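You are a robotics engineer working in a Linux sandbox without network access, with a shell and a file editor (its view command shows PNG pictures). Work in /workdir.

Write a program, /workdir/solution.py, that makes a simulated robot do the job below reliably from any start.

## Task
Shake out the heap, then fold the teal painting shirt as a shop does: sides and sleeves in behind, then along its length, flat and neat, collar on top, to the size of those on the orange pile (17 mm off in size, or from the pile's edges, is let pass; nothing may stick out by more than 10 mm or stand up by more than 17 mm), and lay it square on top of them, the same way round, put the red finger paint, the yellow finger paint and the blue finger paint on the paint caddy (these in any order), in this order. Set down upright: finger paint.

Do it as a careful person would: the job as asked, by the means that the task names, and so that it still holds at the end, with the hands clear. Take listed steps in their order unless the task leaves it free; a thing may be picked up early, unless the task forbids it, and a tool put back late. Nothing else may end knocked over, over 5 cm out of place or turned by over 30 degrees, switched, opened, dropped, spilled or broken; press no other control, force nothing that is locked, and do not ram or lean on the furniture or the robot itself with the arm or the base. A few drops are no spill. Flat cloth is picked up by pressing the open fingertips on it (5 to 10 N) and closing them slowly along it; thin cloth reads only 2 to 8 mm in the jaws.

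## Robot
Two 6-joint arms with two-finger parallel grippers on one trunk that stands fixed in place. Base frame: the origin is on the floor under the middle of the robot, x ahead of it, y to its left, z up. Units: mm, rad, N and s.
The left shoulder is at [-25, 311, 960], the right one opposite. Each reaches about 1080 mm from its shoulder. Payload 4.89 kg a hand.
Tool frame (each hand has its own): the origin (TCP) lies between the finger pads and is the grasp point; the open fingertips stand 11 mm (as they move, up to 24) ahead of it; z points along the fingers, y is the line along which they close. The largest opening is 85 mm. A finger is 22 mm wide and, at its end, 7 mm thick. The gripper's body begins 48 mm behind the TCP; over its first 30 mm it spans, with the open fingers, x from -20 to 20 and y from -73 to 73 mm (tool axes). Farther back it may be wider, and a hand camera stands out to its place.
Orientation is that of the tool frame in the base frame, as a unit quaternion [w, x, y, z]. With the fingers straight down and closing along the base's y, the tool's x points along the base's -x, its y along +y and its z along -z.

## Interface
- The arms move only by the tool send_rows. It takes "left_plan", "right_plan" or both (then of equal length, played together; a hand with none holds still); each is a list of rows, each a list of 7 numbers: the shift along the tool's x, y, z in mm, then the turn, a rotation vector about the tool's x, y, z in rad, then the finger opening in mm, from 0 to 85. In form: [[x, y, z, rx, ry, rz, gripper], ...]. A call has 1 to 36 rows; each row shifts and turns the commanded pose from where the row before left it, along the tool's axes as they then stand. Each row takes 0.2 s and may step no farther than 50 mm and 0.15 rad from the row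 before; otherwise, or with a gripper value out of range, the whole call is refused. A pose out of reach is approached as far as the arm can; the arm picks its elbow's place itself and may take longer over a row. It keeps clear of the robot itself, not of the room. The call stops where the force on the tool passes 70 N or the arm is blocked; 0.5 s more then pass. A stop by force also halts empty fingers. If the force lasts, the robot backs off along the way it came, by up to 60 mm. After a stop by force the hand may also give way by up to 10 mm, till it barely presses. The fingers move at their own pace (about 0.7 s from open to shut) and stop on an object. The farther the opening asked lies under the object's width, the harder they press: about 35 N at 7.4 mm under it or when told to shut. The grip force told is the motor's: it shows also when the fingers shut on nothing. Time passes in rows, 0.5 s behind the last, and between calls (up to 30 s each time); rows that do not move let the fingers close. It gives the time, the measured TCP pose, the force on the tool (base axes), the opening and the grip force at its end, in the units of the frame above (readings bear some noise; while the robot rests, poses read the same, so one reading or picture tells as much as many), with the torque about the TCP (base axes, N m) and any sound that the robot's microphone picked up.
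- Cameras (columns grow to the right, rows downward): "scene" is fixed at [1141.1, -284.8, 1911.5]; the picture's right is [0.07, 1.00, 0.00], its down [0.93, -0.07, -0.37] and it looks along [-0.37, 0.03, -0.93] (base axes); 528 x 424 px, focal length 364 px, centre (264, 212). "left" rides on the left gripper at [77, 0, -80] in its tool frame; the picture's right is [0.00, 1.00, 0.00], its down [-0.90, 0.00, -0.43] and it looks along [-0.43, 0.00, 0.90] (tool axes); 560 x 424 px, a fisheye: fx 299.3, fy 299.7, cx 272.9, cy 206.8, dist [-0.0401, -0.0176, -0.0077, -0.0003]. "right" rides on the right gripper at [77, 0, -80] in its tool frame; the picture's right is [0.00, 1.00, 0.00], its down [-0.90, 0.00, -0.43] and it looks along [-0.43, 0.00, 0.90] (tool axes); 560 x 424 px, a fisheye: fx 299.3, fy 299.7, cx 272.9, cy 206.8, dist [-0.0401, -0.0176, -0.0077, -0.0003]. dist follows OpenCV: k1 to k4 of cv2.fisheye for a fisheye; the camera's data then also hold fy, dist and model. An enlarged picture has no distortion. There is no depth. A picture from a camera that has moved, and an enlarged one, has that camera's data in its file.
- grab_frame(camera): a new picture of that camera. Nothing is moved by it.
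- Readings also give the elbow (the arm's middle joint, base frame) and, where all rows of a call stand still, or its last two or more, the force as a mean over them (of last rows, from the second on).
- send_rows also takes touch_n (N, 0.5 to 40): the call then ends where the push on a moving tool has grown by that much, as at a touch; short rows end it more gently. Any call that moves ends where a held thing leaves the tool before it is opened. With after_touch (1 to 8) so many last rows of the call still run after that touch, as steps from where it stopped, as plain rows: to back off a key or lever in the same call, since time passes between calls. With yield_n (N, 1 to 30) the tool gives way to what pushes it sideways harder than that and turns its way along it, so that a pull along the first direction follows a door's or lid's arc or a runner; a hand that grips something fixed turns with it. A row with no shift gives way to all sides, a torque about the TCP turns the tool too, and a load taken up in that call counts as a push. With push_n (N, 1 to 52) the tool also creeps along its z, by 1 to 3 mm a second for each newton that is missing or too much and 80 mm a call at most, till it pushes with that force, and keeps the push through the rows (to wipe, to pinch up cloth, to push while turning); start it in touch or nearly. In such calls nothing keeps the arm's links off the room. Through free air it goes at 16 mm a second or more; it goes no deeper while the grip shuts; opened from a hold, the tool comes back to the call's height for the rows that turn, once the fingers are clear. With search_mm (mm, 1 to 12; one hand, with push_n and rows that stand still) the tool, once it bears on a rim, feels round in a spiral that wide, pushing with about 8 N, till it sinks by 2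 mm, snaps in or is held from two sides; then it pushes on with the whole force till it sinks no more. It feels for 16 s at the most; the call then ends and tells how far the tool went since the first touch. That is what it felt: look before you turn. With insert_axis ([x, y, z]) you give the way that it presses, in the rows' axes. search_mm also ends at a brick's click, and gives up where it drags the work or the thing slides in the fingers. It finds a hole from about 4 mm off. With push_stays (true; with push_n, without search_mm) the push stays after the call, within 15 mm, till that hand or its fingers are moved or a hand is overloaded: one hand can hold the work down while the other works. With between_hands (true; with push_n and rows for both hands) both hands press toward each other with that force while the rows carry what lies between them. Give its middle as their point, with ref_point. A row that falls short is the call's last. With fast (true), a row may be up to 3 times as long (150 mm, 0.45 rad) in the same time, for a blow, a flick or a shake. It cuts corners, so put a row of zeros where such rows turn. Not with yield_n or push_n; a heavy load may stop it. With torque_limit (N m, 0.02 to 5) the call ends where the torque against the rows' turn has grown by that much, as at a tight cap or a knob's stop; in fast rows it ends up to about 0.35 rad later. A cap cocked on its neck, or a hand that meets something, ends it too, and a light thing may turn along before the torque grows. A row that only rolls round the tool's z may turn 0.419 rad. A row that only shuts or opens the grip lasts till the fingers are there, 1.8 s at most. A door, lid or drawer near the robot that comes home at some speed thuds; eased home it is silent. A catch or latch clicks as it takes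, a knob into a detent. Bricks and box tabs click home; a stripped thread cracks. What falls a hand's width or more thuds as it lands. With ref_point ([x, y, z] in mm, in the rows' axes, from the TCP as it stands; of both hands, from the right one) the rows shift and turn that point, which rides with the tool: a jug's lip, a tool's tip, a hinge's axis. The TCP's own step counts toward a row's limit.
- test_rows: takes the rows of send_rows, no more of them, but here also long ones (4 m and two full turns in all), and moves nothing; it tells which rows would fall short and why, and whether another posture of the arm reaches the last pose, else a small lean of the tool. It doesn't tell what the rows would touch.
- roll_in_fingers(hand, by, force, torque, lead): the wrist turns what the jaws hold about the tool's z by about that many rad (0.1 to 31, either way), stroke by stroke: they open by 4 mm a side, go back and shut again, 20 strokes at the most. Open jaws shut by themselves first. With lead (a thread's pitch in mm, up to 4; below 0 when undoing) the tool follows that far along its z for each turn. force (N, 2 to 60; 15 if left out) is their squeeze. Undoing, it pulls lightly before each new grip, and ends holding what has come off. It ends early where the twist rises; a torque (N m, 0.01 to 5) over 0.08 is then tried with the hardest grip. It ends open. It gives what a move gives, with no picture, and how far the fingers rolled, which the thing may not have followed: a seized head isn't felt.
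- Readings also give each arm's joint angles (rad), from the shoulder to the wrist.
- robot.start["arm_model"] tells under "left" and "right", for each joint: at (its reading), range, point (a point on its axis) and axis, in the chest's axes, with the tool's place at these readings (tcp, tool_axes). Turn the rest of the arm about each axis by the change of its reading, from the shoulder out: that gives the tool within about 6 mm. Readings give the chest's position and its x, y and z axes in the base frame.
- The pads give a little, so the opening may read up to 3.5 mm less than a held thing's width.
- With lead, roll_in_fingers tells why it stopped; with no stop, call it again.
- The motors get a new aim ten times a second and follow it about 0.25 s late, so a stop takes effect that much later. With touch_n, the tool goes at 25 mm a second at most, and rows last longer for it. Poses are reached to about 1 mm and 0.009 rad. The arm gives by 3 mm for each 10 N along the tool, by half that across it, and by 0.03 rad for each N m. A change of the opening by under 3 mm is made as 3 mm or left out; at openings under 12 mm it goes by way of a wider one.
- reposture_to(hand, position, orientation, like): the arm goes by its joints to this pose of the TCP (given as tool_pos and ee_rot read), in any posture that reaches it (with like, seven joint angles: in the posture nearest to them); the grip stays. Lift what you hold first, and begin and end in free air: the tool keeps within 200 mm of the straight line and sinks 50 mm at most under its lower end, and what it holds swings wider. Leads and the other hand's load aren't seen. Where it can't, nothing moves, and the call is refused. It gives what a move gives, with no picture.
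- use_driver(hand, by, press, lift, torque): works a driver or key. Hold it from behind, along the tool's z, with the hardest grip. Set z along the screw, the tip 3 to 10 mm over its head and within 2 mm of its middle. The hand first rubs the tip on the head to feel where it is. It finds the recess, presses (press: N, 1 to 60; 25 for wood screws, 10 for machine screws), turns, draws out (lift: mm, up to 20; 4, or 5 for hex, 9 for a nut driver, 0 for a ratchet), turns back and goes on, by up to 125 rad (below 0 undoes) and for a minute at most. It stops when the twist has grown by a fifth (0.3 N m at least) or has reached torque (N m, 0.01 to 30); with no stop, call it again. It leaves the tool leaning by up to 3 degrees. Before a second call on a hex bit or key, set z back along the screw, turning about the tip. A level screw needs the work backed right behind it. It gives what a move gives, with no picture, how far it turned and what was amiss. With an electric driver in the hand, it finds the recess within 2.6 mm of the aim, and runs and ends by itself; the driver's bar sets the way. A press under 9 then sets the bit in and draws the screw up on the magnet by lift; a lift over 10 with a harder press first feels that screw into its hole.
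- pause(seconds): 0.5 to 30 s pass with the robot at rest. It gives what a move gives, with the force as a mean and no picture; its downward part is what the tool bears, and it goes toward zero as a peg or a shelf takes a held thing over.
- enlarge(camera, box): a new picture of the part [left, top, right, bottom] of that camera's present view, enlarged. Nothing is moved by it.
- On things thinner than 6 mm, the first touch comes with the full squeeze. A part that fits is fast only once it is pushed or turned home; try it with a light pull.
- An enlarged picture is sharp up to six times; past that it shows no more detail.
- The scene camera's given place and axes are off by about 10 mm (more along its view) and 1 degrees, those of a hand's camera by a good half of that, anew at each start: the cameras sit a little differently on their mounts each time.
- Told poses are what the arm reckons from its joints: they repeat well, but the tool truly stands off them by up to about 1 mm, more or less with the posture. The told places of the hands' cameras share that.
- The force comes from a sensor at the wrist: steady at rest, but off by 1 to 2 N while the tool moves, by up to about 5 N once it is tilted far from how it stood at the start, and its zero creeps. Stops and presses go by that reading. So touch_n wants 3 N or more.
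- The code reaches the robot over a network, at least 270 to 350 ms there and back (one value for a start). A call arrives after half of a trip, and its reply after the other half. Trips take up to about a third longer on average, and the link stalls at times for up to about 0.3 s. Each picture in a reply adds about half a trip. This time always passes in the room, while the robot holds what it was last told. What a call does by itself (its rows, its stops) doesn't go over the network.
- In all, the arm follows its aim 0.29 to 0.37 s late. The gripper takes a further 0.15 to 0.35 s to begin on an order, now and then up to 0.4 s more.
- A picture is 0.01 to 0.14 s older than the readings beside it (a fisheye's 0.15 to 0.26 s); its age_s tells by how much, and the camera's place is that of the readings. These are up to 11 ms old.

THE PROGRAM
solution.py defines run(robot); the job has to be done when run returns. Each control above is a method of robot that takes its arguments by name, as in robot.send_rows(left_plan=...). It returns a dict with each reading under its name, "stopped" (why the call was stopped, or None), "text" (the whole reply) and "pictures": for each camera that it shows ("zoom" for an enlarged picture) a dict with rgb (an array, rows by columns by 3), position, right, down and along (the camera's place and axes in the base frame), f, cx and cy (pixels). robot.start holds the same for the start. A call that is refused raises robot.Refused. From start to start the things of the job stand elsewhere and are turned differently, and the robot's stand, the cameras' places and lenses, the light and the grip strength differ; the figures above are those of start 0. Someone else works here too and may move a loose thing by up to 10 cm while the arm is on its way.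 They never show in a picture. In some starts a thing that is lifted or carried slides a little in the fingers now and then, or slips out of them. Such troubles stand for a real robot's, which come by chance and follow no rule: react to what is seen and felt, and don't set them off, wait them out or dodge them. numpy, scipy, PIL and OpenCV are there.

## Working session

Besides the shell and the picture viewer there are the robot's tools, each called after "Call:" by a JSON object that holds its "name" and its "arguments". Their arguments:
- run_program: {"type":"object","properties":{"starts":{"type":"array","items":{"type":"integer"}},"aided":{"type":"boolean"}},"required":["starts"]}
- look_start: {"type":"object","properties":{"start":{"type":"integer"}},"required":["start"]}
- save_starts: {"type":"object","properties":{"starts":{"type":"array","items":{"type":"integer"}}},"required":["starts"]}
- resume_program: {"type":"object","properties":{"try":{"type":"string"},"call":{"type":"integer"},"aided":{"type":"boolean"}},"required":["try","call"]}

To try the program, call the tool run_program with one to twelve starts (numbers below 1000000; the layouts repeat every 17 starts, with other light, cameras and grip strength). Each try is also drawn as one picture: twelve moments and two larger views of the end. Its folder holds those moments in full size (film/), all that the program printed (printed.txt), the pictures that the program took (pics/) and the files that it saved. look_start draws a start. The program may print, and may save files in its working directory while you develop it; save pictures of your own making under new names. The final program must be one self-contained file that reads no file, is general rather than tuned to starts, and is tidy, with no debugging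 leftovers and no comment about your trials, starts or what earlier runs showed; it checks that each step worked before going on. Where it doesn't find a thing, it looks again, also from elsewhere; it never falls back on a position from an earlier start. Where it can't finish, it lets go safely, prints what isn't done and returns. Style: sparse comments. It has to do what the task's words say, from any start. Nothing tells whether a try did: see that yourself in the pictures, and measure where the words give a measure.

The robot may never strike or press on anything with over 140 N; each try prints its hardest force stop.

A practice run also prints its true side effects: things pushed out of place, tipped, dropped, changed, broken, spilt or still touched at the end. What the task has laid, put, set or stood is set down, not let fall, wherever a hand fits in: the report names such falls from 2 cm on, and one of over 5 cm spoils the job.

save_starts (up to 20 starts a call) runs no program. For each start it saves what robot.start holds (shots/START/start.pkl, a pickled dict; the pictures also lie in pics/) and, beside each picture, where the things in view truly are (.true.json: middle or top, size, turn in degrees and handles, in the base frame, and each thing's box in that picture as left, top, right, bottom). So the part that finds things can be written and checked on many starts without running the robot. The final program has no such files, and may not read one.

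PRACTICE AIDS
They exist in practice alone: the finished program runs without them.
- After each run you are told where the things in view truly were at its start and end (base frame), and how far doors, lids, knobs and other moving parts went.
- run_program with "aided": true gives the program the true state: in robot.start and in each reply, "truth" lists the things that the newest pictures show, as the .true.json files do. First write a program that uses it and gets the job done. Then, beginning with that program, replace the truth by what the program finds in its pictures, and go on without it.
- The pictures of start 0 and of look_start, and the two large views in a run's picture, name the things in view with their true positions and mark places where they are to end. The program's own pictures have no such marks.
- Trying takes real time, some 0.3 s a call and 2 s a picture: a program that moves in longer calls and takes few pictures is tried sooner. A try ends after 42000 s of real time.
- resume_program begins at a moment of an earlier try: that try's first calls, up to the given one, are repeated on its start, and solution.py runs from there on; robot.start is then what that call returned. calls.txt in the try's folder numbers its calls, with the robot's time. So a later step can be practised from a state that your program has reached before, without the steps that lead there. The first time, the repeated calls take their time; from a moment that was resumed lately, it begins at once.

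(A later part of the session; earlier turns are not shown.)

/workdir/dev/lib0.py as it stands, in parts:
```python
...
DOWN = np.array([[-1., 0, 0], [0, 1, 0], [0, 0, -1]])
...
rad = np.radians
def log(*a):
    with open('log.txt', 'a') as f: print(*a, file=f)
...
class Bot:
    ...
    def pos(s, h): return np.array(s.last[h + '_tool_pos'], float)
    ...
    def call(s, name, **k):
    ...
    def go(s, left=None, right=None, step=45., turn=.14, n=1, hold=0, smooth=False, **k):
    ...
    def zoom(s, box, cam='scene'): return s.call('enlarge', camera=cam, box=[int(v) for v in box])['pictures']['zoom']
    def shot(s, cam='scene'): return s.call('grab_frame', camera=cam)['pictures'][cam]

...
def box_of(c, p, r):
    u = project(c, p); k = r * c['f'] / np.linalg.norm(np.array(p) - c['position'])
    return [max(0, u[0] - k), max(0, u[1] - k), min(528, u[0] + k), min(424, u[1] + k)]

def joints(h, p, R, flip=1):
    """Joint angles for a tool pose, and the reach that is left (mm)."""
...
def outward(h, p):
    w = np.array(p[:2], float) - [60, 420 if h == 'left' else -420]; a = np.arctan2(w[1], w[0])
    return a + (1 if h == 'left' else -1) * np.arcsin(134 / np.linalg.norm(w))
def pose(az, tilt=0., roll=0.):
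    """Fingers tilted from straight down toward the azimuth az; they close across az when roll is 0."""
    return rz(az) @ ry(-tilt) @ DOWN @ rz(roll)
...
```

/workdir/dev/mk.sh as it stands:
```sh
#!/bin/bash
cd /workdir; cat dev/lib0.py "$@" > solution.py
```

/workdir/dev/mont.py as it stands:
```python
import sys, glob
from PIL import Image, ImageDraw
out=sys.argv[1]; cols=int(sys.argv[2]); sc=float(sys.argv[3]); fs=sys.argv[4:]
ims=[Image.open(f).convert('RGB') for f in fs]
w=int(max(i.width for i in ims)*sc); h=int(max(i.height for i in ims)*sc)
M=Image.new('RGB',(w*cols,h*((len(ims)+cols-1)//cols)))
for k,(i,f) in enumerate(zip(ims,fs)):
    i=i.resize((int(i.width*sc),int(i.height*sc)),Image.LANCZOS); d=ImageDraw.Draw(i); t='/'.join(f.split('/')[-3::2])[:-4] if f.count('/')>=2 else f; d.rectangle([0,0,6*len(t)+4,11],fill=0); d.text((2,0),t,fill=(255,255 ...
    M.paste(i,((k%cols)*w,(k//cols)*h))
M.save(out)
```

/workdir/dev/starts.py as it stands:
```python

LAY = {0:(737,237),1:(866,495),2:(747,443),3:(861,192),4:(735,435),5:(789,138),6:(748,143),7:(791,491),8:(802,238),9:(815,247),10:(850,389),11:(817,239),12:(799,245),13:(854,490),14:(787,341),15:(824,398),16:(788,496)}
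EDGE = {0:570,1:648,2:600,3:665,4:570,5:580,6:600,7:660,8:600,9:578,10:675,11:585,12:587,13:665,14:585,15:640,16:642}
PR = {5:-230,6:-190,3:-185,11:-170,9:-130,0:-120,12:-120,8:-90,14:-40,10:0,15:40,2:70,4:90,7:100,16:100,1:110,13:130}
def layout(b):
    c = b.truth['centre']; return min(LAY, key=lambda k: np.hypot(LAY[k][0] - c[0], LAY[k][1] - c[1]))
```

Call:
{"name": "run_program", "arguments": {"starts": [0,1,2,4,5,9,12,14,16], "aided": true}}

```text
start 0: the program ran to its end; ended at 62 s after 26 calls; force stops 0; side effects: none; picture: runs/004_start0/film.png
truly, at the start (base frame, mm): teal painting shirt middle [737.0, 237.0, 772.0], its own corners (two of the hem, then the upper outer ends) [[652.0, 223.0, 742.0], [729.0, 241.0, 741.0], [783.0, 137.0, 741.0], [681.0, 311.0, 741.0]], the middle of its top edge [826.0, 207.0, 742.0], 21% lying open; finger paint middle [767.0, -667.0, 772.0], turned -73.0 degrees; paint caddy middle [957.0, -681.0, 761.0], turned 20.0 degrees; finger paint middle [787.0, -749.0, 772.0], turned -73.0 degrees; finger paint middle [666.0, -760.0, 769.0], turned -111.0 degrees
truly, at the end (base frame, mm): teal painting shirt middle [828.0, -362.0, 746.0], its own corners (two of the hem, then the upper outer ends) [[635.0, -525.0, 742.0], [633.0, -205.0, 751.0], [917.0, -163.0, 749.0], [899.0, -582.0, 745.0]], the middle of its top edge [812.0, -353.0, 746.0], 70% lying open; finger paint middle [767.0, -667.0, 772.0], turned -73.0 degrees; paint caddy middle [957.0, -681.0, 761.0], turned 20.0 degrees; finger paint middle [787.0, -749.0, 772.0], turned -73.0 degrees; finger paint middle [666.0, -760.0, 769.0], turned -111.0 degrees; paint board middle [817.0, -695.0, 743.0], turned -73.0 degrees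; folded painting shirt middle [890.0, -13.0, 771.0], turned -84.0 degrees; folded painting shirt middle [908.0, -30.0, 750.0], turned -88.0 degrees

start 1: the program ran to its end; ended at 57 s after 26 calls; force stops 0; side effects: none; picture: runs/004_start1/film.png
truly, at the start (base frame, mm): teal painting shirt middle [866.0, 495.0, 772.0], its own corners (two of the hem, then the upper outer ends) [[781.0, 479.0, 742.0], [858.0, 499.0, 741.0], [914.0, 396.0, 741.0], [809.0, 568.0, 741.0]], the middle of its top edge [956.0, 467.0, 742.0], 20% lying open; finger paint middle [833.0, -443.0, 772.0], turned -97.0 degrees; paint caddy middle [1002.0, -512.0, 761.0], turned -17.0 degrees; finger paint middle [825.0, -535.0, 772.0], turned -80.0 degrees; finger paint middle [757.0, -474.0, 772.0], turned -97.0 degrees; folded painting shirt middle [926.0, 199.0, 771.0], turned -89.0 degrees; folded painting shirt middle [937.0, 191.0, 750.0], turned -92.0 degrees
truly, at the end (base frame, mm): teal painting shirt middle [804.0, -118.0, 745.0], its own corners (two of the hem, then the upper outer ends) [[619.0, -252.0, 697.0], [625.0, 59.0, 740.0], [918.0, 77.0, 765.0], [843.0, -355.0, 746.0]], the middle of its top edge [799.0, -108.0, 746.0], 67% lying open; finger paint middle [833.0, -443.0, 772.0], turned -97.0 degrees; paint caddy middle [1002.0, -512.0, 761.0], turned -17.0 degrees; finger paint middle [825.0, -535.0, 772.0], turned -80.0 degrees; finger paint middle [757.0, -474.0, 772.0], turned -97.0 degrees; paint board middle [868.0, -489.0, 743.0], turned -97.0 degrees; folded painting shirt middle [926.0, 199.0, 771.0], turned -89.0 degrees; folded painting shirt middle [937.0, 191.0, 750.0], turned -92.0 degrees

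start 2: the program ran to its end; ended at 58 s after 26 calls; force stops 0; side effects: none; picture: runs/004_start2/film.png
truly, at the start (base frame, mm): teal painting shirt middle [747.0, 443.0, 772.0], its own corners (two of the hem, then the upper outer ends) [[660.0, 436.0, 742.0], [739.0, 448.0, 741.0], [785.0, 340.0, 741.0], [697.0, 522.0, 741.0]], the middle of its top edge [833.0, 407.0, 742.0], 21% lying open; finger paint middle [770.0, -502.0, 772.0], turned -99.0 degrees; paint caddy middle [947.0, -587.0, 761.0], turned -26.0 degrees; finger paint middle [768.0, -584.0, 772.0], turned 72.0 degrees; finger paint middle [692.0, -531.0, 772.0], turned -99.0 degrees; paint board middle [803.0, -550.0, 743.0], turned -99.0 degrees; folded painting shirt middle [907.0, 173.0, 771.0], turned -84.0 degrees; folded painting shirt middle [921.0, 169.0, 750.0], turned -87.0 degrees
truly, at the end (base frame, mm): teal painting shirt middle [855.0, -201.0, 753.0], its own corners (two of the hem, then the upper outer ends) [[855.0, -407.0, 742.0], [660.0, -157.0, 752.0], [903.0, 13.0, 749.0], [871.0, -374.0, 754.0]], the middle of its top edge [808.0, -174.0, 756.0], 48% lying open; finger paint middle [770.0, -502.0, 772.0], turned -99.0 degrees; paint caddy middle [947.0, -587.0, 761.0], turned -26.0 degrees; finger paint middle [768.0, -584.0, 772.0], turned 72.0 degrees; finger paint middle [692.0, -531.0, 772.0], turned -99.0 degrees; paint board middle [803.0, -550.0, 743.0], turned -99.0 degrees; folded painting shirt middle [907.0, 173.0, 771.0], turned -84.0 degrees; folded painting shirt middle [921.0, 169.0, 750.0], turned -87.0 degrees

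start 4: the program ran to its end; ended at 63 s after 26 calls; force stops 0; side effects: none; picture: runs/004_start4/film.png
truly, at the start (base frame, mm): teal painting shirt middle [735.0, 435.0, 772.0], its own corners (two of the hem, then the upper outer ends) [[650.0, 420.0, 742.0], [727.0, 438.0, 741.0], [783.0, 335.0, 741.0], [678.0, 509.0, 741.0]], the middle of its top edge [824.0, 406.0, 742.0], 21% lying open; finger paint middle [741.0, -501.0, 772.0], turned -84.0 degrees; paint caddy middle [944.0, -533.0, 760.0], turned 70.0 degrees; finger paint middle [744.0, -585.0, 772.0], turned -84.0 degrees; finger paint middle [673.0, -548.0, 772.0], turned -84.0 degrees; paint board middle [785.0, -539.0, 743.0], turned -84.0 degrees
truly, at the end (base frame, mm): teal painting shirt middle [825.0, -135.0, 748.0], its own corners (two of the hem, then the upper outer ends) [[618.0, -282.0, 742.0], [642.0, 38.0, 751.0], [913.0, 58.0, 754.0], [891.0, -366.0, 751.0]], the middle of its top edge [928.0, -143.0, 742.0], 71% lying open; finger paint middle [741.0, -501.0, 772.0], turned -84.0 degrees; paint caddy middle [944.0, -533.0, 760.0], turned 70.0 degrees; finger paint middle [744.0, -585.0, 772.0], turned -84.0 degrees; finger paint middle [673.0, -548.0, 772.0], turned -84.0 degrees; paint board middle [785.0, -539.0, 743.0], turned -84.0 degrees; folded painting shirt middle [936.0, 207.0, 771.0], turned -83.0 degrees; folded painting shirt middle [946.0, 191.0, 750.0], turned -81.0 degrees

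start 5: the program ran to its end; ended at 53 s after 26 calls; force stops 0; side effects: none; picture: runs/004_start5/film.png
truly, at the start (base frame, mm): teal painting shirt middle [789.0, 138.0, 772.0], its own corners (two of the hem, then the upper outer ends) [[702.0, 131.0, 742.0], [781.0, 143.0, 741.0], [828.0, 35.0, 741.0], [738.0, 217.0, 741.0]], the middle of its top edge [876.0, 103.0, 742.0], 21% lying open; finger paint middle [776.0, -796.0, 772.0], turned -80.0 degrees; paint caddy middle [929.0, -868.0, 761.0], turned -69.0 degrees; finger paint middle [773.0, -866.0, 772.0], turned -163.0 degrees; finger paint middle [595.0, -793.0, 759.0], turned 88.0 degrees
truly, at the end (base frame, mm): teal painting shirt middle [771.0, -478.0, 751.0], its own corners (two of the hem, then the upper outer ends) [[576.0, -562.0, 723.0], [759.0, -554.0, 757.0], [843.0, -277.0, 754.0], [834.0, -686.0, 744.0]], the middle of its top edge [726.0, -465.0, 755.0], 41% lying open; finger paint middle [776.0, -796.0, 772.0], turned -80.0 degrees; paint caddy middle [929.0, -868.0, 761.0], turned -69.0 degrees; finger paint middle [773.0, -866.0, 772.0], turned -163.0 degrees; finger paint middle [595.0, -793.0, 759.0], turned 88.0 degrees; folded painting shirt middle [837.0, -107.0, 771.0], turned -62.0 degrees; paint board middle [796.0, -838.0, 743.0], turned -97.0 degrees; folded painting shirt middle [851.0, -119.0, 750.0], turned -61.0 degrees

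start 9: the program ran to its end; ended at 63 s after 26 calls; force stops 0; side effects: none; picture: runs/004_start9/film.png
truly, at the start (base frame, mm): teal painting shirt middle [815.0, 247.0, 772.0], its own corners (two of the hem, then the upper outer ends) [[731.0, 228.0, 742.0], [807.0, 250.0, 741.0], [868.0, 149.0, 741.0], [755.0, 318.0, 741.0]], the middle of its top edge [906.0, 222.0, 742.0], 20% lying open; finger paint middle [768.0, -658.0, 772.0], turned -9.0 degrees; paint caddy middle [871.0, -707.0, 761.0], turned -87.0 degrees; finger paint middle [748.0, -755.0, 772.0], turned -87.0 degrees; finger paint middle [679.0, -714.0, 772.0], turned -87.0 degrees
truly, at the end (base frame, mm): teal painting shirt middle [831.0, -365.0, 746.0], its own corners (two of the hem, then the upper outer ends) [[635.0, -524.0, 742.0], [639.0, -205.0, 752.0], [919.0, -165.0, 758.0], [906.0, -595.0, 748.0]], the middle of its top edge [815.0, -361.0, 746.0], 71% lying open; finger paint middle [768.0, -658.0, 772.0], turned -9.0 degrees; paint caddy middle [871.0, -707.0, 761.0], turned -87.0 degrees; finger paint middle [748.0, -755.0, 772.0], turned -87.0 degrees; finger paint middle [679.0, -714.0, 772.0], turned -87.0 degrees; paint board middle [791.0, -711.0, 743.0], turned -87.0 degrees; folded painting shirt middle [917.0, -7.0, 771.0], turned -107.0 degrees; folded painting shirt middle [921.0, -28.0, 750.0], turned -113.0 degrees

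start 12: the program ran to its end; ended at 54 s after 26 calls; force stops 0; side effects: none; picture: runs/004_start12/film.png
truly, at the start (base frame, mm): teal painting shirt middle [799.0, 245.0, 772.0], its own corners (two of the hem, then the upper outer ends) [[714.0, 229.0, 742.0], [791.0, 249.0, 741.0], [847.0, 146.0, 741.0], [742.0, 318.0, 741.0]], the middle of its top edge [889.0, 217.0, 742.0], 21% lying open; finger paint middle [727.0, -703.0, 772.0], turned -71.0 degrees; paint caddy middle [907.0, -658.0, 761.0], turned -124.0 degrees; finger paint middle [742.0, -774.0, 772.0], turned 54.0 degrees; finger paint middle [672.0, -764.0, 772.0], turned -71.0 degrees
truly, at the end (base frame, mm): teal painting shirt middle [834.0, -335.0, 761.0], its own corners (two of the hem, then the upper outer ends) [[812.0, -491.0, 742.0], [806.0, -400.0, 761.0], [910.0, -156.0, 759.0], [839.0, -512.0, 741.0]], the middle of its top edge [789.0, -297.0, 742.0], 29% lying open; finger paint middle [727.0, -703.0, 772.0], turned -71.0 degrees; paint caddy middle [907.0, -658.0, 761.0], turned -124.0 degrees; finger paint middle [742.0, -774.0, 772.0], turned 54.0 degrees; finger paint middle [672.0, -764.0, 772.0], turned -71.0 degrees; paint board middle [778.0, -729.0, 743.0], turned -71.0 degrees; folded painting shirt middle [866.0, -46.0, 771.0], turned -85.0 degrees; folded painting shirt middle [880.0, -50.0, 750.0], turned -88.0 degrees

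start 14: the program ran to its end; ended at 59 s after 26 calls; force stops 0; side effects: none; picture: runs/004_start14/film.png
truly, at the start (base frame, mm): teal painting shirt middle [787.0, 341.0, 772.0], its own corners (two of the hem, then the upper outer ends) [[703.0, 322.0, 742.0], [779.0, 344.0, 741.0], [839.0, 243.0, 741.0], [728.0, 412.0, 741.0]], the middle of its top edge [878.0, 316.0, 742.0], 21% lying open; finger paint middle [757.0, -604.0, 772.0], turned 29.0 degrees; paint caddy middle [925.0, -622.0, 761.0], turned -106.0 degrees; finger paint middle [756.0, -699.0, 772.0], turned -81.0 degrees; finger paint middle [683.0, -666.0, 772.0], turned -81.0 degrees; folded painting shirt middle [886.0, 71.0, 771.0], turned -104.0 degrees; folded painting shirt middle [893.0, 60.0, 750.0], turned -107.0 degrees
truly, at the end (base frame, mm): teal painting shirt middle [824.0, -241.0, 752.0], its own corners (two of the hem, then the upper outer ends) [[630.0, -302.0, 742.0], [735.0, -279.0, 749.0], [888.0, -69.0, 765.0], [875.0, -459.0, 742.0]], the middle of its top edge [769.0, -249.0, 754.0], 47% lying open; finger paint middle [757.0, -604.0, 772.0], turned 29.0 degrees; paint caddy middle [925.0, -622.0, 761.0], turned -106.0 degrees; finger paint middle [756.0, -699.0, 772.0], turned -81.0 degrees; finger paint middle [683.0, -666.0, 772.0], turned -81.0 degrees; paint board middle [794.0, -650.0, 743.0], turned -81.0 degrees; folded painting shirt middle [886.0, 71.0, 771.0], turned -104.0 degrees; folded painting shirt middle [893.0, 60.0, 750.0], turned -107.0 degrees

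start 16: the program ran to its end; ended at 59 s after 26 calls; force stops 0; side effects: none; picture: runs/004_start16/film.png
truly, at the start (base frame, mm): teal painting shirt middle [788.0, 496.0, 772.0], its own corners (two of the hem, then the upper outer ends) [[703.0, 483.0, 742.0], [780.0, 500.0, 741.0], [833.0, 395.0, 741.0], [733.0, 571.0, 741.0]], the middle of its top edge [877.0, 465.0, 742.0], 20% lying open; finger paint middle [869.0, -434.0, 772.0], turned -81.0 degrees; paint caddy middle [958.0, -512.0, 761.0], turned -107.0 degrees; finger paint middle [826.0, -516.0, 772.0], turned -107.0 degrees; finger paint middle [751.0, -435.0, 772.0], turned -127.0 degrees; paint board middle [881.0, -489.0, 743.0], turned -107.0 degrees; folded painting shirt middle [945.0, 218.0, 771.0], turned -106.0 degrees
truly, at the end (base frame, mm): teal painting shirt middle [786.0, -126.0, 745.0], its own corners (two of the hem, then the upper outer ends) [[625.0, -256.0, 679.0], [622.0, 48.0, 719.0], [882.0, 83.0, 750.0], [852.0, -352.0, 747.0]], the middle of its top edge [782.0, -127.0, 746.0], 62% lying open; finger paint middle [869.0, -434.0, 772.0], turned -81.0 degrees; paint caddy middle [958.0, -512.0, 761.0], turned -107.0 degrees; finger paint middle [826.0, -516.0, 772.0], turned -107.0 degrees; finger paint middle [751.0, -435.0, 772.0], turned -127.0 degrees; paint board middle [881.0, -489.0, 743.0], turned -107.0 degrees; folded painting shirt middle [945.0, 218.0, 771.0], turned -106.0 degrees; folded painting shirt middle [952.0, 207.0, 750.0], turned -108.0 degrees
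```

```bash
cd /workdir; ls runs; ls runs/004_start0
```

```text
002_start0
003_start16
003_start2
003_start4
003_start7
004_start0
004_start1
004_start12
004_start14
004_start16
004_start2
004_start4
004_start5
004_start9
calls.txt
film
film.png
log.txt
pics
printed.txt
solution.py
```

```bash
cd /workdir; python3 dev/mont.py pics/a.png 3 1 $(for s in 0 1 2 4 5 9 12 14 16; do ls runs/004_start$s/pics/*zoom.png | tail -1; done); cat runs/004_start4/log.txt
```

```text
layout 4 var 1
1 send_r r2 t=2.6  | l [785, 349, 850] F[0, 1, 1] o40.0
     T [650, 420, 742] [727, 438, 741] [783, 335, 741] [678, 509, 741] [824, 406, 742] 0.21 848.0
2 repost r2 t=5.0  | r [500, -450, 1000] F[-1, -1, 1] o85.2
     T [650, 420, 742] [727, 438, 741] [783, 335, 741] [678, 509, 741] [824, 406, 742] 0.21 848.0
3 send_r r8 t=6.3  | l [785, 349, 773] F[0, 0, 0] o40.0
     T [650, 420, 742] [727, 438, 741] [782, 335, 741] [678, 509, 741] [824, 406, 742] 0.2 848.0
4 send_r r29 t=8.0 stopped in row 4 (left hand): the force on the tool changed  | l [786, 349, 767] F[0, 0, 2] o40.3
     T [650, 420, 742] [727, 438, 741] [785, 337, 745] [678, 509, 741] [825, 406, 742] 0.2 848.0
5 send_r r134 t=15.1  | l [786, 349, 768] F[0, 1, 6] o4.3
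     T [650, 420, 742] [728, 438, 741] [784, 350, 745] [678, 509, 741] [825, 405, 742] 0.21 846.0
6 send_r r51 t=17.4  | l [754, 350, 1046] F[-1, 0, -1] o2.8
     T [649, 420, 742] [735, 429, 745] [760, 350, 1024] [684, 509, 741] [759, 358, 788] 0.18 1045.0
7 send_r r71 t=20.8  | l [579, 201, 1300] F[0, 0, 0] o2.8
     T [623, 240, 808] [572, 185, 965] [585, 200, 1278] [586, 148, 828] [509, 242, 1050] 0.11 1299.0
8 send_r r83 t=24.3  | l [500, 1, 1300] F[0, 1, 0] o2.8
     T [547, 34, 803] [477, 8, 961] [499, 1, 1277] [478, -8, 825] [398, 18, 1057] 0.11 1295.0
9 grab_f r7 t=None 
     T [555, 46, 805] [480, 20, 961] [499, 1, 1277] [482, 8, 825] [400, 32, 1057] 0.11 1295.0
turn 1.0908458144754283
10 send_r r70 t=29.1  | l [500, 0, 1300] F[0, 0, -1] o2.5
     T [505, 73, 804] [470, 4, 960] [501, 0, 1276] [476, -4, 824] [447, -76, 1053] 0.12 1295.0
11 grab_f r6 t=None 
     T [500, 73, 804] [470, 3, 960] [501, 0, 1276] [477, -4, 824] [448, -77, 1053] 0.11 1295.0
12 grab_f r8 t=None 
     T [494, 71, 804] [471, 1, 960] [501, 0, 1276] [480, -5, 824] [447, -77, 1053] 0.11 1295.0
13 send_r r44 t=33.0  | r [479, -63, 836] F[0, -2, 1] o70.4
     T [498, 72, 804] [471, 2, 960] [501, 0, 1276] [478, -4, 824] [447, -77, 1053] 0.11 1295.0
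14 grab_f r6 t=None 
     T [498, 72, 804] [471, 2, 960] [501, 0, 1276] [478, -5, 824] [447, -77, 1053] 0.11 1295.0
15 send_r r26 t=35.1  | r [478, 8, 837] F[0, -3, 1] o70.4
     T [486, 92, 808] [468, 15, 960] [501, 0, 1276] [472, 26, 825] [467, -76, 1050] 0.12 1295.0
16 send_r r54 t=38.2  | r [478, 8, 836] F[0, -2, 1] o3.1
     T [482, 98, 808] [461, 21, 961] [501, 0, 1276] [477, 22, 823] [470, -77, 1050] 0.11 1295.0
17 send_r r67 t=41.5  | l [506, 36, 1179] F[0, 0, 0] o2.5 | r [495, -177, 977] F[0, 0, 1] o3.1
     T [521, -65, 702] [494, 88, 850] [516, 31, 1158] [495, -174, 958] [523, -52, 945] 0.17 1180.0
18 grab_f r7 t=None 
     T [529, -66, 701] [527, 74, 846] [516, 31, 1158] [495, -174, 958] [523, -55, 946] 0.17 1180.0
19 grab_f r11 t=None 
     T [523, -64, 701] [486, 66, 848] [516, 31, 1158] [495, -174, 958] [523, -54, 946] 0.16 1180.0
20 send_r r64 t=45.9  | l [508, 60, 850] F[1, 1, 0] o2.5 | r [509, -350, 849] F[-1, 0, 0] o3.1
     T [522, -303, 535] [528, 2, 527] [518, 47, 832] [508, -358, 832] [531, -155, 770] 0.21 864.0
21 send_r r70 t=49.8  | l [910, 62, 772] F[-1, 0, 4] o2.5 | r [910, -350, 770] F[-1, 0, 0] o3.1
     T [618, -282, 742] [642, 38, 751] [925, 52, 752] [917, -361, 757] [928, -143, 742] 0.7 781.0
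22 send_r r35 t=52.4  | l [910, 62, 773] F[0, 0, 0] o40.3 | r [910, -350, 771] F[0, 0, 3] o40.3
     T [618, -282, 742] [642, 38, 751] [915, 43, 755] [902, -364, 751] [928, -143, 742] 0.7 777.0
23 send_r r12 t=56.3  | l [600, 258, 997] F[-1, 1, 0] o40.3 | r [601, -389, 999] F[0, -1, 0] o40.3
     T [618, -282, 742] [642, 38, 751] [913, 58, 754] [891, -366, 751] [928, -143, 742] 0.71 778.0
24 enlarg r1 t=None 
     T [618, -282, 742] [642, 38, 751] [913, 58, 754] [891, -366, 751] [928, -143, 742] 0.71 778.0
25 pause r2 t=59.6 
     T [618, -282, 742] [642, 38, 751] [913, 58, 754] [891, -366, 751] [928, -143, 742] 0.71 778.0
26 pause r2 t=62.5 
     T [618, -282, 742] [642, 38, 751] [913, 58, 754] [891, -366, 751] [928, -143, 742] 0.71 778.0
```

View /workdir/pics/a.png

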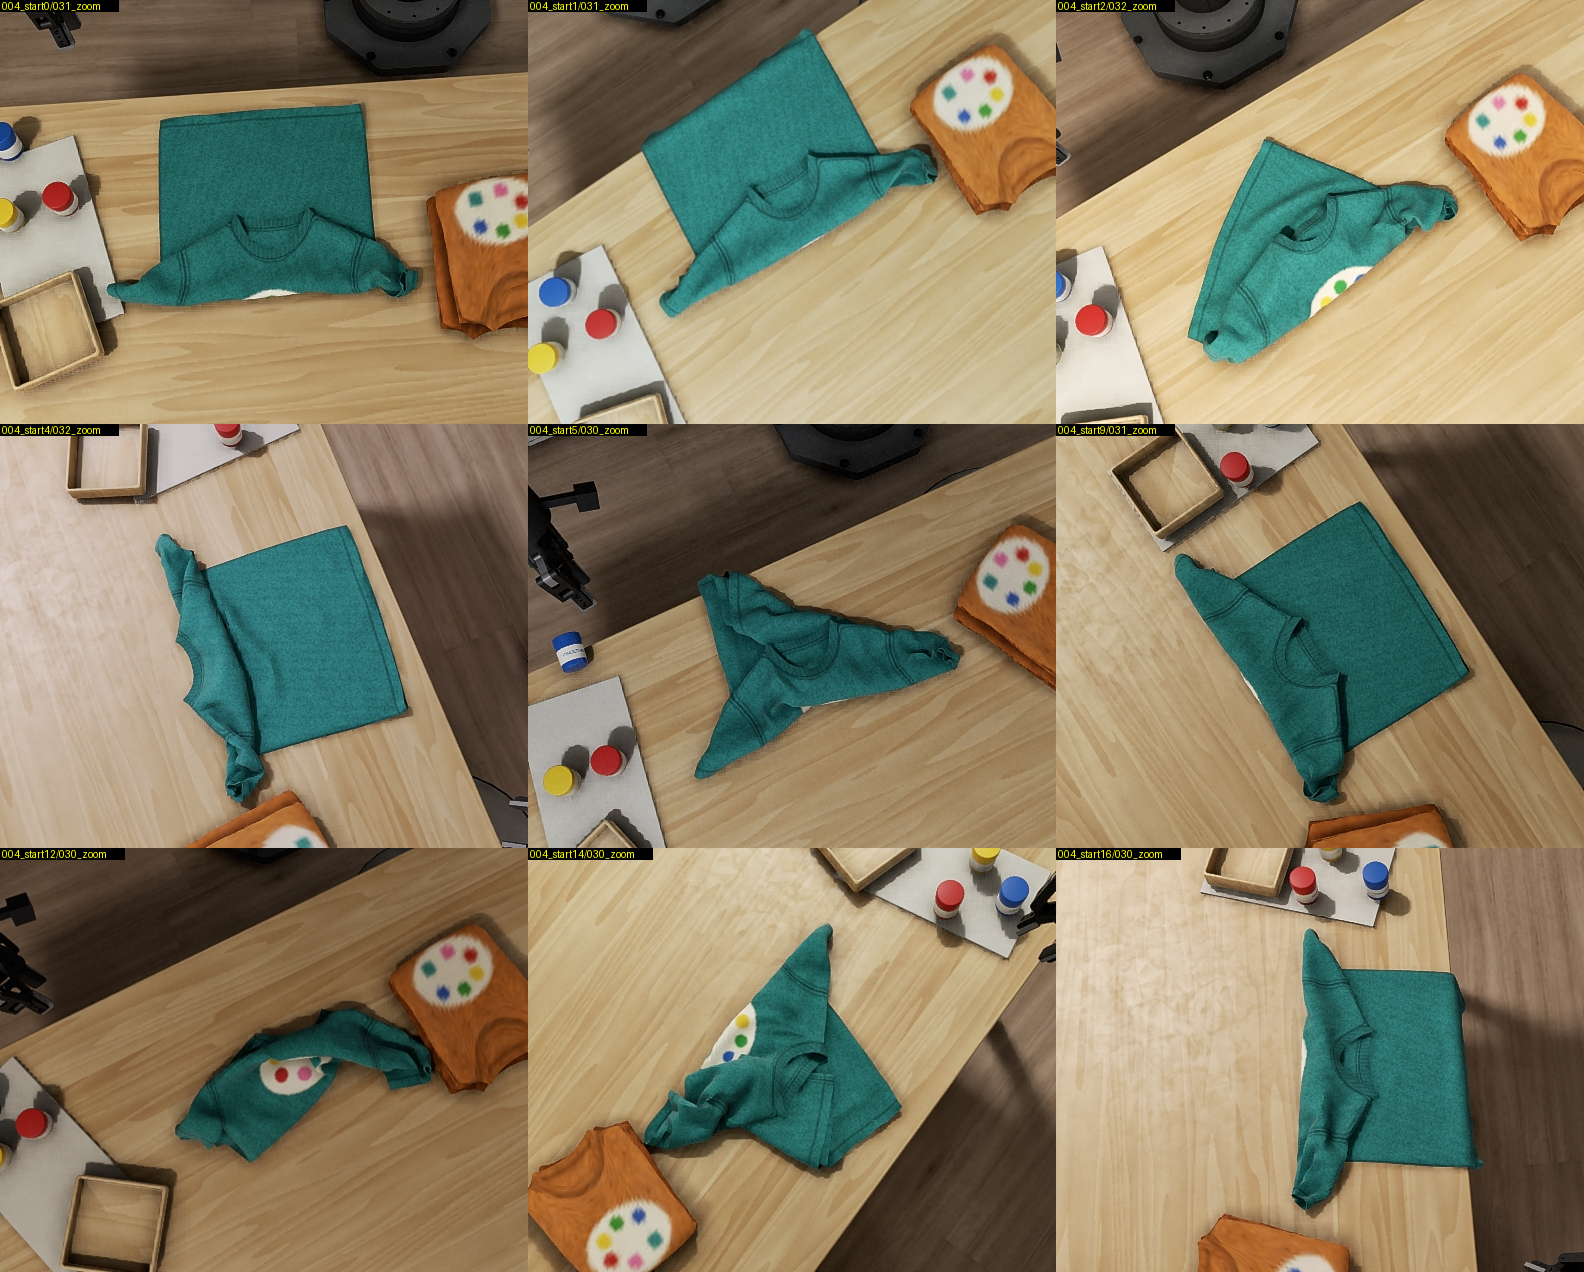

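```bash
cd /workdir
cat >> dev/lib0.py <<'EOF'
def view(target, R, dist):
    cam = np.asarray(target, float) - dist * R @ [-.14, 0, .99]
    return cam - R @ [77, 0, -80], R
EOF
cat > dev/e4.py <<'EOF'

def run(robot):
    b = Bot(robot); t = b.truth; L = layout(b); sc = robot.start['pictures']['scene']; pics = []
    C = np.array([EDGE[L] + 200, PR[L] - 230, 740.]); heap = np.array([*t['centre'][:2], 740.]); pile = np.array([EDGE[L] + 280, PR[L] + 105, 740.])
    pots = np.mean([x['centre'] for x in b.last['truth'] if x['name'] == 'finger paint'], 0); pots[2] = 740
    def keep(n, c): pics.append((n, c))
    keep('scene', sc)
    for n, p, r in (('zC', C, 330), ('zpile', pile, 200), ('zheap', heap, 200), ('zpots', pots + [70, 0, 0], 260)): keep(n, b.zoom(box_of(sc, p, r)))
    D = (pile + heap) / 2 - [60, 0, 0]
    ar, al = outward('right', C), outward('left', D)
    for k, (da, tilt, roll, dist) in enumerate([(0, 25, 80, 330), (0, 10, 0, 430), (.6, 20, -60, 330)]):
        vr = view(C, pose(ar + da, rad(tilt), rad(roll)), dist); vl = view(D, pose(al - da, rad(tilt), rad(-roll)), dist + 40)
        log(joints('right', *vr), joints('left', *vl))
        b.go(right=(*vr, 85), left=(*vl, 85))
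        keep('right', b.shot('right')); keep('left', b.shot('left'))
    a = outward('right', pots)
    for da, tilt, tg in ((-.5, 15, pots), (.5, 30, pots + [120, 0, 0])):
        vr = view(tg, pose(a + da, rad(tilt)), 330); b.go(right=vr); keep('rpots', b.shot('right'))
    for tilt in (0, 20, 40):
        b.go(right=(C + [0, 0, 60], pose(ar, rad(tilt)), 30))
        b.go(right=(C + [0, 0, 32], None))
        b.go(right=(C + [0, 0, 10], None), step=3, touch_n=5)
        o = b.call('pause', seconds=.5); log('touch', tilt, o['right_tool_pos'], o['right_force'])
        for dz in (1, 1):
            p = b.pos('right'); o = b.go(right=(p - [0, 0, dz], None), hold=2); log('press', o['right_tool_pos'], o['right_force'])
        b.go(right=(C + [0, 0, 60], None))
    pickle.dump(pics, open('pics.pkl', 'wb'))
EOF
dev/mk.sh dev/starts.py dev/e4.py
```

```text
(no output)
```

Call:
{"name": "run_program", "arguments": {"starts": [17,20,22,24,28,30,31], "aided": true}}

```text
start 17: the program ran to its end; ended at 58 s after 38 calls; force stops 0; side effects: none; picture: runs/005_start17/film.png
truly, at the start (base frame, mm): teal painting shirt middle [737.0, 237.0, 772.0], its own corners (two of the hem, then the upper outer ends) [[652.0, 223.0, 742.0], [729.0, 241.0, 741.0], [783.0, 137.0, 741.0], [681.0, 311.0, 741.0]], the middle of its top edge [826.0, 207.0, 742.0], 21% lying open; finger paint middle [767.0, -667.0, 772.0], turned -73.0 degrees; paint caddy middle [957.0, -681.0, 761.0], turned 20.0 degrees; finger paint middle [787.0, -749.0, 772.0], turned -73.0 degrees; finger paint middle [666.0, -760.0, 769.0], turned -111.0 degrees
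truly, at the end (base frame, mm): teal painting shirt middle [737.0, 237.0, 772.0], its own corners (two of the hem, then the upper outer ends) [[652.0, 223.0, 742.0], [729.0, 241.0, 741.0], [783.0, 137.0, 741.0], [681.0, 311.0, 741.0]], the middle of its top edge [826.0, 207.0, 742.0], 21% lying open; finger paint middle [767.0, -667.0, 772.0], turned -73.0 degrees; paint caddy middle [957.0, -681.0, 761.0], turned 20.0 degrees; finger paint middle [787.0, -749.0, 772.0], turned -73.0 degrees; finger paint middle [666.0, -760.0, 769.0], turned -111.0 degrees; folded painting shirt middle [902.0, -45.0, 750.0], turned -92.0 degrees; folded painting shirt middle [891.0, -37.0, 771.0], turned -90.0 degrees; paint board middle [817.0, -695.0, 743.0], turned -73.0 degrees

start 20: the program ran to its end; ended at 55 s after 38 calls; force stops 0; side effects: none; picture: runs/005_start20/film.png
truly, at the start (base frame, mm): teal painting shirt middle [861.0, 192.0, 772.0], its own corners (two of the hem, then the upper outer ends) [[777.0, 173.0, 742.0], [853.0, 195.0, 741.0], [914.0, 95.0, 741.0], [801.0, 263.0, 741.0]], the middle of its top edge [952.0, 168.0, 742.0], 20% lying open; finger paint middle [779.0, -731.0, 772.0], turned -67.0 degrees; paint caddy middle [933.0, -715.0, 761.0], turned 94.0 degrees; finger paint middle [807.0, -811.0, 772.0], turned -67.0 degrees; finger paint middle [726.0, -816.0, 772.0], turned 31.0 degrees
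truly, at the end (base frame, mm): teal painting shirt middle [861.0, 192.0, 772.0], its own corners (two of the hem, then the upper outer ends) [[777.0, 173.0, 742.0], [853.0, 195.0, 741.0], [914.0, 95.0, 741.0], [801.0, 263.0, 741.0]], the middle of its top edge [952.0, 168.0, 742.0], 20% lying open; finger paint middle [779.0, -731.0, 772.0], turned -67.0 degrees; paint caddy middle [933.0, -715.0, 761.0], turned 94.0 degrees; finger paint middle [807.0, -811.0, 772.0], turned -67.0 degrees; finger paint middle [726.0, -816.0, 772.0], turned 31.0 degrees; folded painting shirt middle [910.0, -111.0, 750.0], turned -100.0 degrees; folded painting shirt middle [901.0, -95.0, 771.0], turned -97.0 degrees; paint board middle [833.0, -754.0, 743.0], turned -67.0 degrees

start 22: the program ran to its end; ended at 56 s after 38 calls; force stops 0; side effects: none; picture: runs/005_start22/film.png
truly, at the start (base frame, mm): teal painting shirt middle [789.0, 138.0, 772.0], its own corners (two of the hem, then the upper outer ends) [[702.0, 131.0, 742.0], [781.0, 143.0, 741.0], [828.0, 35.0, 741.0], [738.0, 217.0, 741.0]], the middle of its top edge [876.0, 103.0, 742.0], 21% lying open; finger paint middle [776.0, -796.0, 772.0], turned -80.0 degrees; paint caddy middle [929.0, -868.0, 761.0], turned -69.0 degrees; finger paint middle [773.0, -866.0, 772.0], turned -163.0 degrees; finger paint middle [595.0, -793.0, 759.0], turned 88.0 degrees; folded painting shirt middle [837.0, -130.0, 771.0], turned -61.0 degrees; folded painting shirt middle [849.0, -136.0, 750.0], turned -64.0 degrees
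truly, at the end (base frame, mm): teal painting shirt middle [789.0, 138.0, 772.0], its own corners (two of the hem, then the upper outer ends) [[702.0, 131.0, 742.0], [781.0, 143.0, 741.0], [828.0, 35.0, 741.0], [738.0, 217.0, 741.0]], the middle of its top edge [876.0, 103.0, 742.0], 21% lying open; finger paint middle [776.0, -796.0, 772.0], turned -80.0 degrees; paint caddy middle [929.0, -868.0, 761.0], turned -69.0 degrees; finger paint middle [773.0, -866.0, 772.0], turned -163.0 degrees; finger paint middle [595.0, -793.0, 759.0], turned 88.0 degrees; folded painting shirt middle [837.0, -130.0, 771.0], turned -61.0 degrees; folded painting shirt middle [849.0, -136.0, 750.0], turned -64.0 degrees; paint board middle [796.0, -838.0, 743.0], turned -97.0 degrees

start 24: the program ran to its end; ended at 57 s after 38 calls; force stops 0; side effects: none; picture: runs/005_start24/film.png
truly, at the start (base frame, mm): teal painting shirt middle [791.0, 491.0, 772.0], its own corners (two of the hem, then the upper outer ends) [[707.0, 469.0, 742.0], [783.0, 494.0, 741.0], [847.0, 396.0, 741.0], [728.0, 560.0, 741.0]], the middle of its top edge [883.0, 470.0, 742.0], 20% lying open; finger paint middle [820.0, -420.0, 772.0], turned 118.0 degrees; paint caddy middle [992.0, -460.0, 761.0], turned -66.0 degrees; finger paint middle [828.0, -525.0, 772.0], turned 102.0 degrees; finger paint middle [718.0, -490.0, 772.0], turned 100.0 degrees; folded painting shirt middle [901.0, 204.0, 771.0], turned -76.0 degrees; paint board middle [861.0, -464.0, 743.0], turned -75.0 degrees; folded painting shirt middle [915.0, 205.0, 750.0], turned -79.0 degrees
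truly, at the end (base frame, mm): teal painting shirt middle [791.0, 491.0, 772.0], its own corners (two of the hem, then the upper outer ends) [[707.0, 469.0, 742.0], [783.0, 494.0, 741.0], [847.0, 396.0, 741.0], [728.0, 560.0, 741.0]], the middle of its top edge [883.0, 470.0, 742.0], 20% lying open; finger paint middle [820.0, -420.0, 772.0], turned 118.0 degrees; paint caddy middle [992.0, -460.0, 761.0], turned -66.0 degrees; finger paint middle [828.0, -525.0, 772.0], turned 102.0 degrees; finger paint middle [718.0, -490.0, 772.0], turned 100.0 degrees; folded painting shirt middle [915.0, 205.0, 750.0], turned -79.0 degrees; folded painting shirt middle [901.0, 204.0, 771.0], turned -76.0 degrees; paint board middle [861.0, -464.0, 743.0], turned -75.0 degrees

start 28: the program ran to its end; ended at 60 s after 38 calls; force stops 0; side effects: none; picture: runs/005_start28/film.png
truly, at the start (base frame, mm): teal painting shirt middle [817.0, 239.0, 772.0], its own corners (two of the hem, then the upper outer ends) [[734.0, 215.0, 742.0], [808.0, 242.0, 741.0], [875.0, 145.0, 741.0], [752.0, 306.0, 741.0]], the middle of its top edge [909.0, 220.0, 742.0], 20% lying open; finger paint middle [752.0, -688.0, 772.0], turned -82.0 degrees; paint caddy middle [954.0, -719.0, 761.0], turned -12.0 degrees; finger paint middle [780.0, -766.0, 772.0], turned 47.0 degrees; finger paint middle [606.0, -757.0, 760.0], turned -91.0 degrees; folded painting shirt middle [837.0, -50.0, 771.0], turned -105.0 degrees; folded painting shirt middle [844.0, -62.0, 750.0], turned -107.0 degrees
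truly, at the end (base frame, mm): teal painting shirt middle [817.0, 239.0, 772.0], its own corners (two of the hem, then the upper outer ends) [[734.0, 215.0, 742.0], [808.0, 242.0, 741.0], [875.0, 145.0, 741.0], [752.0, 306.0, 741.0]], the middle of its top edge [909.0, 220.0, 742.0], 20% lying open; finger paint middle [752.0, -688.0, 772.0], turned -82.0 degrees; paint caddy middle [954.0, -719.0, 761.0], turned -12.0 degrees; finger paint middle [780.0, -766.0, 772.0], turned 47.0 degrees; finger paint middle [606.0, -757.0, 760.0], turned -91.0 degrees; paint board middle [798.0, -724.0, 743.0], turned -82.0 degrees; folded painting shirt middle [837.0, -50.0, 771.0], turned -105.0 degrees; folded painting shirt middle [844.0, -62.0, 750.0], turned -107.0 degrees

start 30: the program ran to its end; ended at 58 s after 38 calls; force stops 0; side effects: none; picture: runs/005_start30/film.png
truly, at the start (base frame, mm): teal painting shirt middle [854.0, 490.0, 772.0], its own corners (two of the hem, then the upper outer ends) [[768.0, 479.0, 742.0], [846.0, 494.0, 741.0], [897.0, 388.0, 741.0], [801.0, 566.0, 741.0]], the middle of its top edge [942.0, 457.0, 742.0], 20% lying open; finger paint middle [808.0, -417.0, 772.0], turned -67.0 degrees; paint caddy middle [1007.0, -501.0, 759.0], turned 119.0 degrees; finger paint middle [836.0, -497.0, 772.0], turned -67.0 degrees; finger paint middle [758.0, -482.0, 772.0], turned -67.0 degrees; paint board middle [861.0, -441.0, 743.0], turned -67.0 degrees; folded painting shirt middle [883.0, 233.0, 771.0], turned -85.0 degrees; folded painting shirt middle [897.0, 229.0, 750.0], turned -87.0 degrees
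truly, at the end (base frame, mm): teal painting shirt middle [854.0, 490.0, 772.0], its own corners (two of the hem, then the upper outer ends) [[768.0, 479.0, 742.0], [846.0, 494.0, 741.0], [897.0, 388.0, 741.0], [801.0, 566.0, 741.0]], the middle of its top edge [942.0, 457.0, 742.0], 20% lying open; finger paint middle [808.0, -417.0, 772.0], turned -67.0 degrees; paint caddy middle [1007.0, -501.0, 759.0], turned 119.0 degrees; finger paint middle [836.0, -497.0, 772.0], turned -67.0 degrees; finger paint middle [758.0, -482.0, 772.0], turned -67.0 degrees; folded painting shirt middle [883.0, 233.0, 771.0], turned -85.0 degrees; folded painting shirt middle [897.0, 229.0, 750.0], turned -87.0 degrees; paint board middle [861.0, -441.0, 743.0], turned -67.0 degrees

start 31: the program ran to its end; ended at 59 s after 38 calls; force stops 0; side effects: none; picture: runs/005_start31/film.png
truly, at the start (base frame, mm): teal painting shirt middle [787.0, 341.0, 772.0], its own corners (two of the hem, then the upper outer ends) [[703.0, 322.0, 742.0], [779.0, 344.0, 741.0], [839.0, 243.0, 741.0], [728.0, 412.0, 741.0]], the middle of its top edge [878.0, 316.0, 742.0], 21% lying open; finger paint middle [757.0, -604.0, 772.0], turned 29.0 degrees; paint caddy middle [925.0, -622.0, 761.0], turned -106.0 degrees; finger paint middle [756.0, -699.0, 772.0], turned -81.0 degrees; finger paint middle [683.0, -666.0, 772.0], turned -81.0 degrees; folded painting shirt middle [886.0, 71.0, 771.0], turned -104.0 degrees
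truly, at the end (base frame, mm): teal painting shirt middle [787.0, 341.0, 772.0], its own corners (two of the hem, then the upper outer ends) [[703.0, 322.0, 742.0], [779.0, 344.0, 741.0], [839.0, 243.0, 741.0], [728.0, 412.0, 741.0]], the middle of its top edge [878.0, 316.0, 742.0], 21% lying open; finger paint middle [757.0, -604.0, 772.0], turned 29.0 degrees; paint caddy middle [925.0, -622.0, 761.0], turned -106.0 degrees; finger paint middle [756.0, -699.0, 772.0], turned -81.0 degrees; finger paint middle [683.0, -666.0, 772.0], turned -81.0 degrees; folded painting shirt middle [893.0, 60.0, 750.0], turned -107.0 degrees; folded painting shirt middle [886.0, 71.0, 771.0], turned -104.0 degrees; paint board middle [794.0, -650.0, 743.0], turned -81.0 degrees
```

```bash
cd /workdir; grep -v '  T' runs/005_start17/log.txt | cut -c1-150 | tail -32; python3 dev/mont.py pics/a.png 3 1 $(ls runs/005_start22/pics/*.png | grep -v 000_)
```

```text
16 send_r r2 t=23.4  | r [763, -716, 969] F[-1, 0, 0] o85.1
17 grab_f r1 t=None 
18 send_r r2 t=26.8  | r [769, -349, 799] F[0, 0, 0] o30.5
19 send_r r1 t=28.0  | r [770, -351, 773] F[0, 0, 0] o30.5
20 send_r r2 t=30.0 stopped in row 6 (right hand): the force on the tool changed | r [770, -351, 764] F[0, 0, 1] o30.5
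21 pause r1 t=31.4 
touch 0 [770.3, -350.6, 763.6] [-0.2, -0.2, 0.4]
22 send_r r2 t=33.1  | r [770, -351, 764] F[0, -1, 3] o30.5
press [770.3, -350.7, 763.5] [-0.4, -0.6, 2.9]
23 send_r r2 t=34.8  | r [770, -351, 764] F[-1, -1, 5] o30.5
press [770.3, -350.7, 763.5] [-1.0, -0.7, 4.7]
24 send_r r1 t=36.0  | r [769, -350, 798] F[0, 0, 0] o30.5
25 send_r r1 t=37.7  | r [770, -350, 801] F[0, 0, 0] o30.5
26 send_r r1 t=39.0  | r [770, -350, 772] F[-1, 0, 0] o30.5
27 send_r r2 t=40.8 stopped in row 5 (right hand): the force on the tool changed | r [770, -350, 766] F[0, 0, 1] o30.5
28 pause r1 t=42.1 
touch 20 [769.8, -349.8, 765.7] [-0.6, -0.3, 0.3]
29 send_r r1 t=43.8  | r [770, -350, 766] F[0, 0, 3] o30.5
press [769.9, -349.7, 765.6] [-0.3, -0.2, 2.8]
30 send_r r2 t=45.5  | r [770, -350, 766] F[-1, 0, 5] o30.5
press [769.9, -349.7, 765.6] [-1.1, -0.3, 4.9]
31 send_r r1 t=46.8  | r [770, -351, 798] F[0, 0, 0] o30.5
32 send_r r1 t=48.5  | r [770, -350, 800] F[-1, 0, 0] o30.5
33 send_r r1 t=49.8  | r [769, -350, 772] F[-1, 0, 0] o30.5
34 send_r r2 t=51.8 stopped in row 6 (right hand): the force on the tool changed | r [770, -350, 765] F[-1, 0, 1] o30.5
35 pause r1 t=53.1 
touch 40 [770.2, -349.9, 765.1] [-0.9, -0.4, 0.3]
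36 send_r r2 t=54.7  | r [770, -350, 765] F[-1, 0, 3] o30.5
press [770.2, -349.9, 765.1] [-0.7, -0.5, 2.6]
37 send_r r1 t=56.4  | r [770, -350, 765] F[-1, 0, 4] o30.5
press [770.2, -349.9, 765.1] [-1.0, -0.4, 4.5]
38 send_r r1 t=57.7  | r [770, -350, 797] F[-1, 0, 0] o30.5
```

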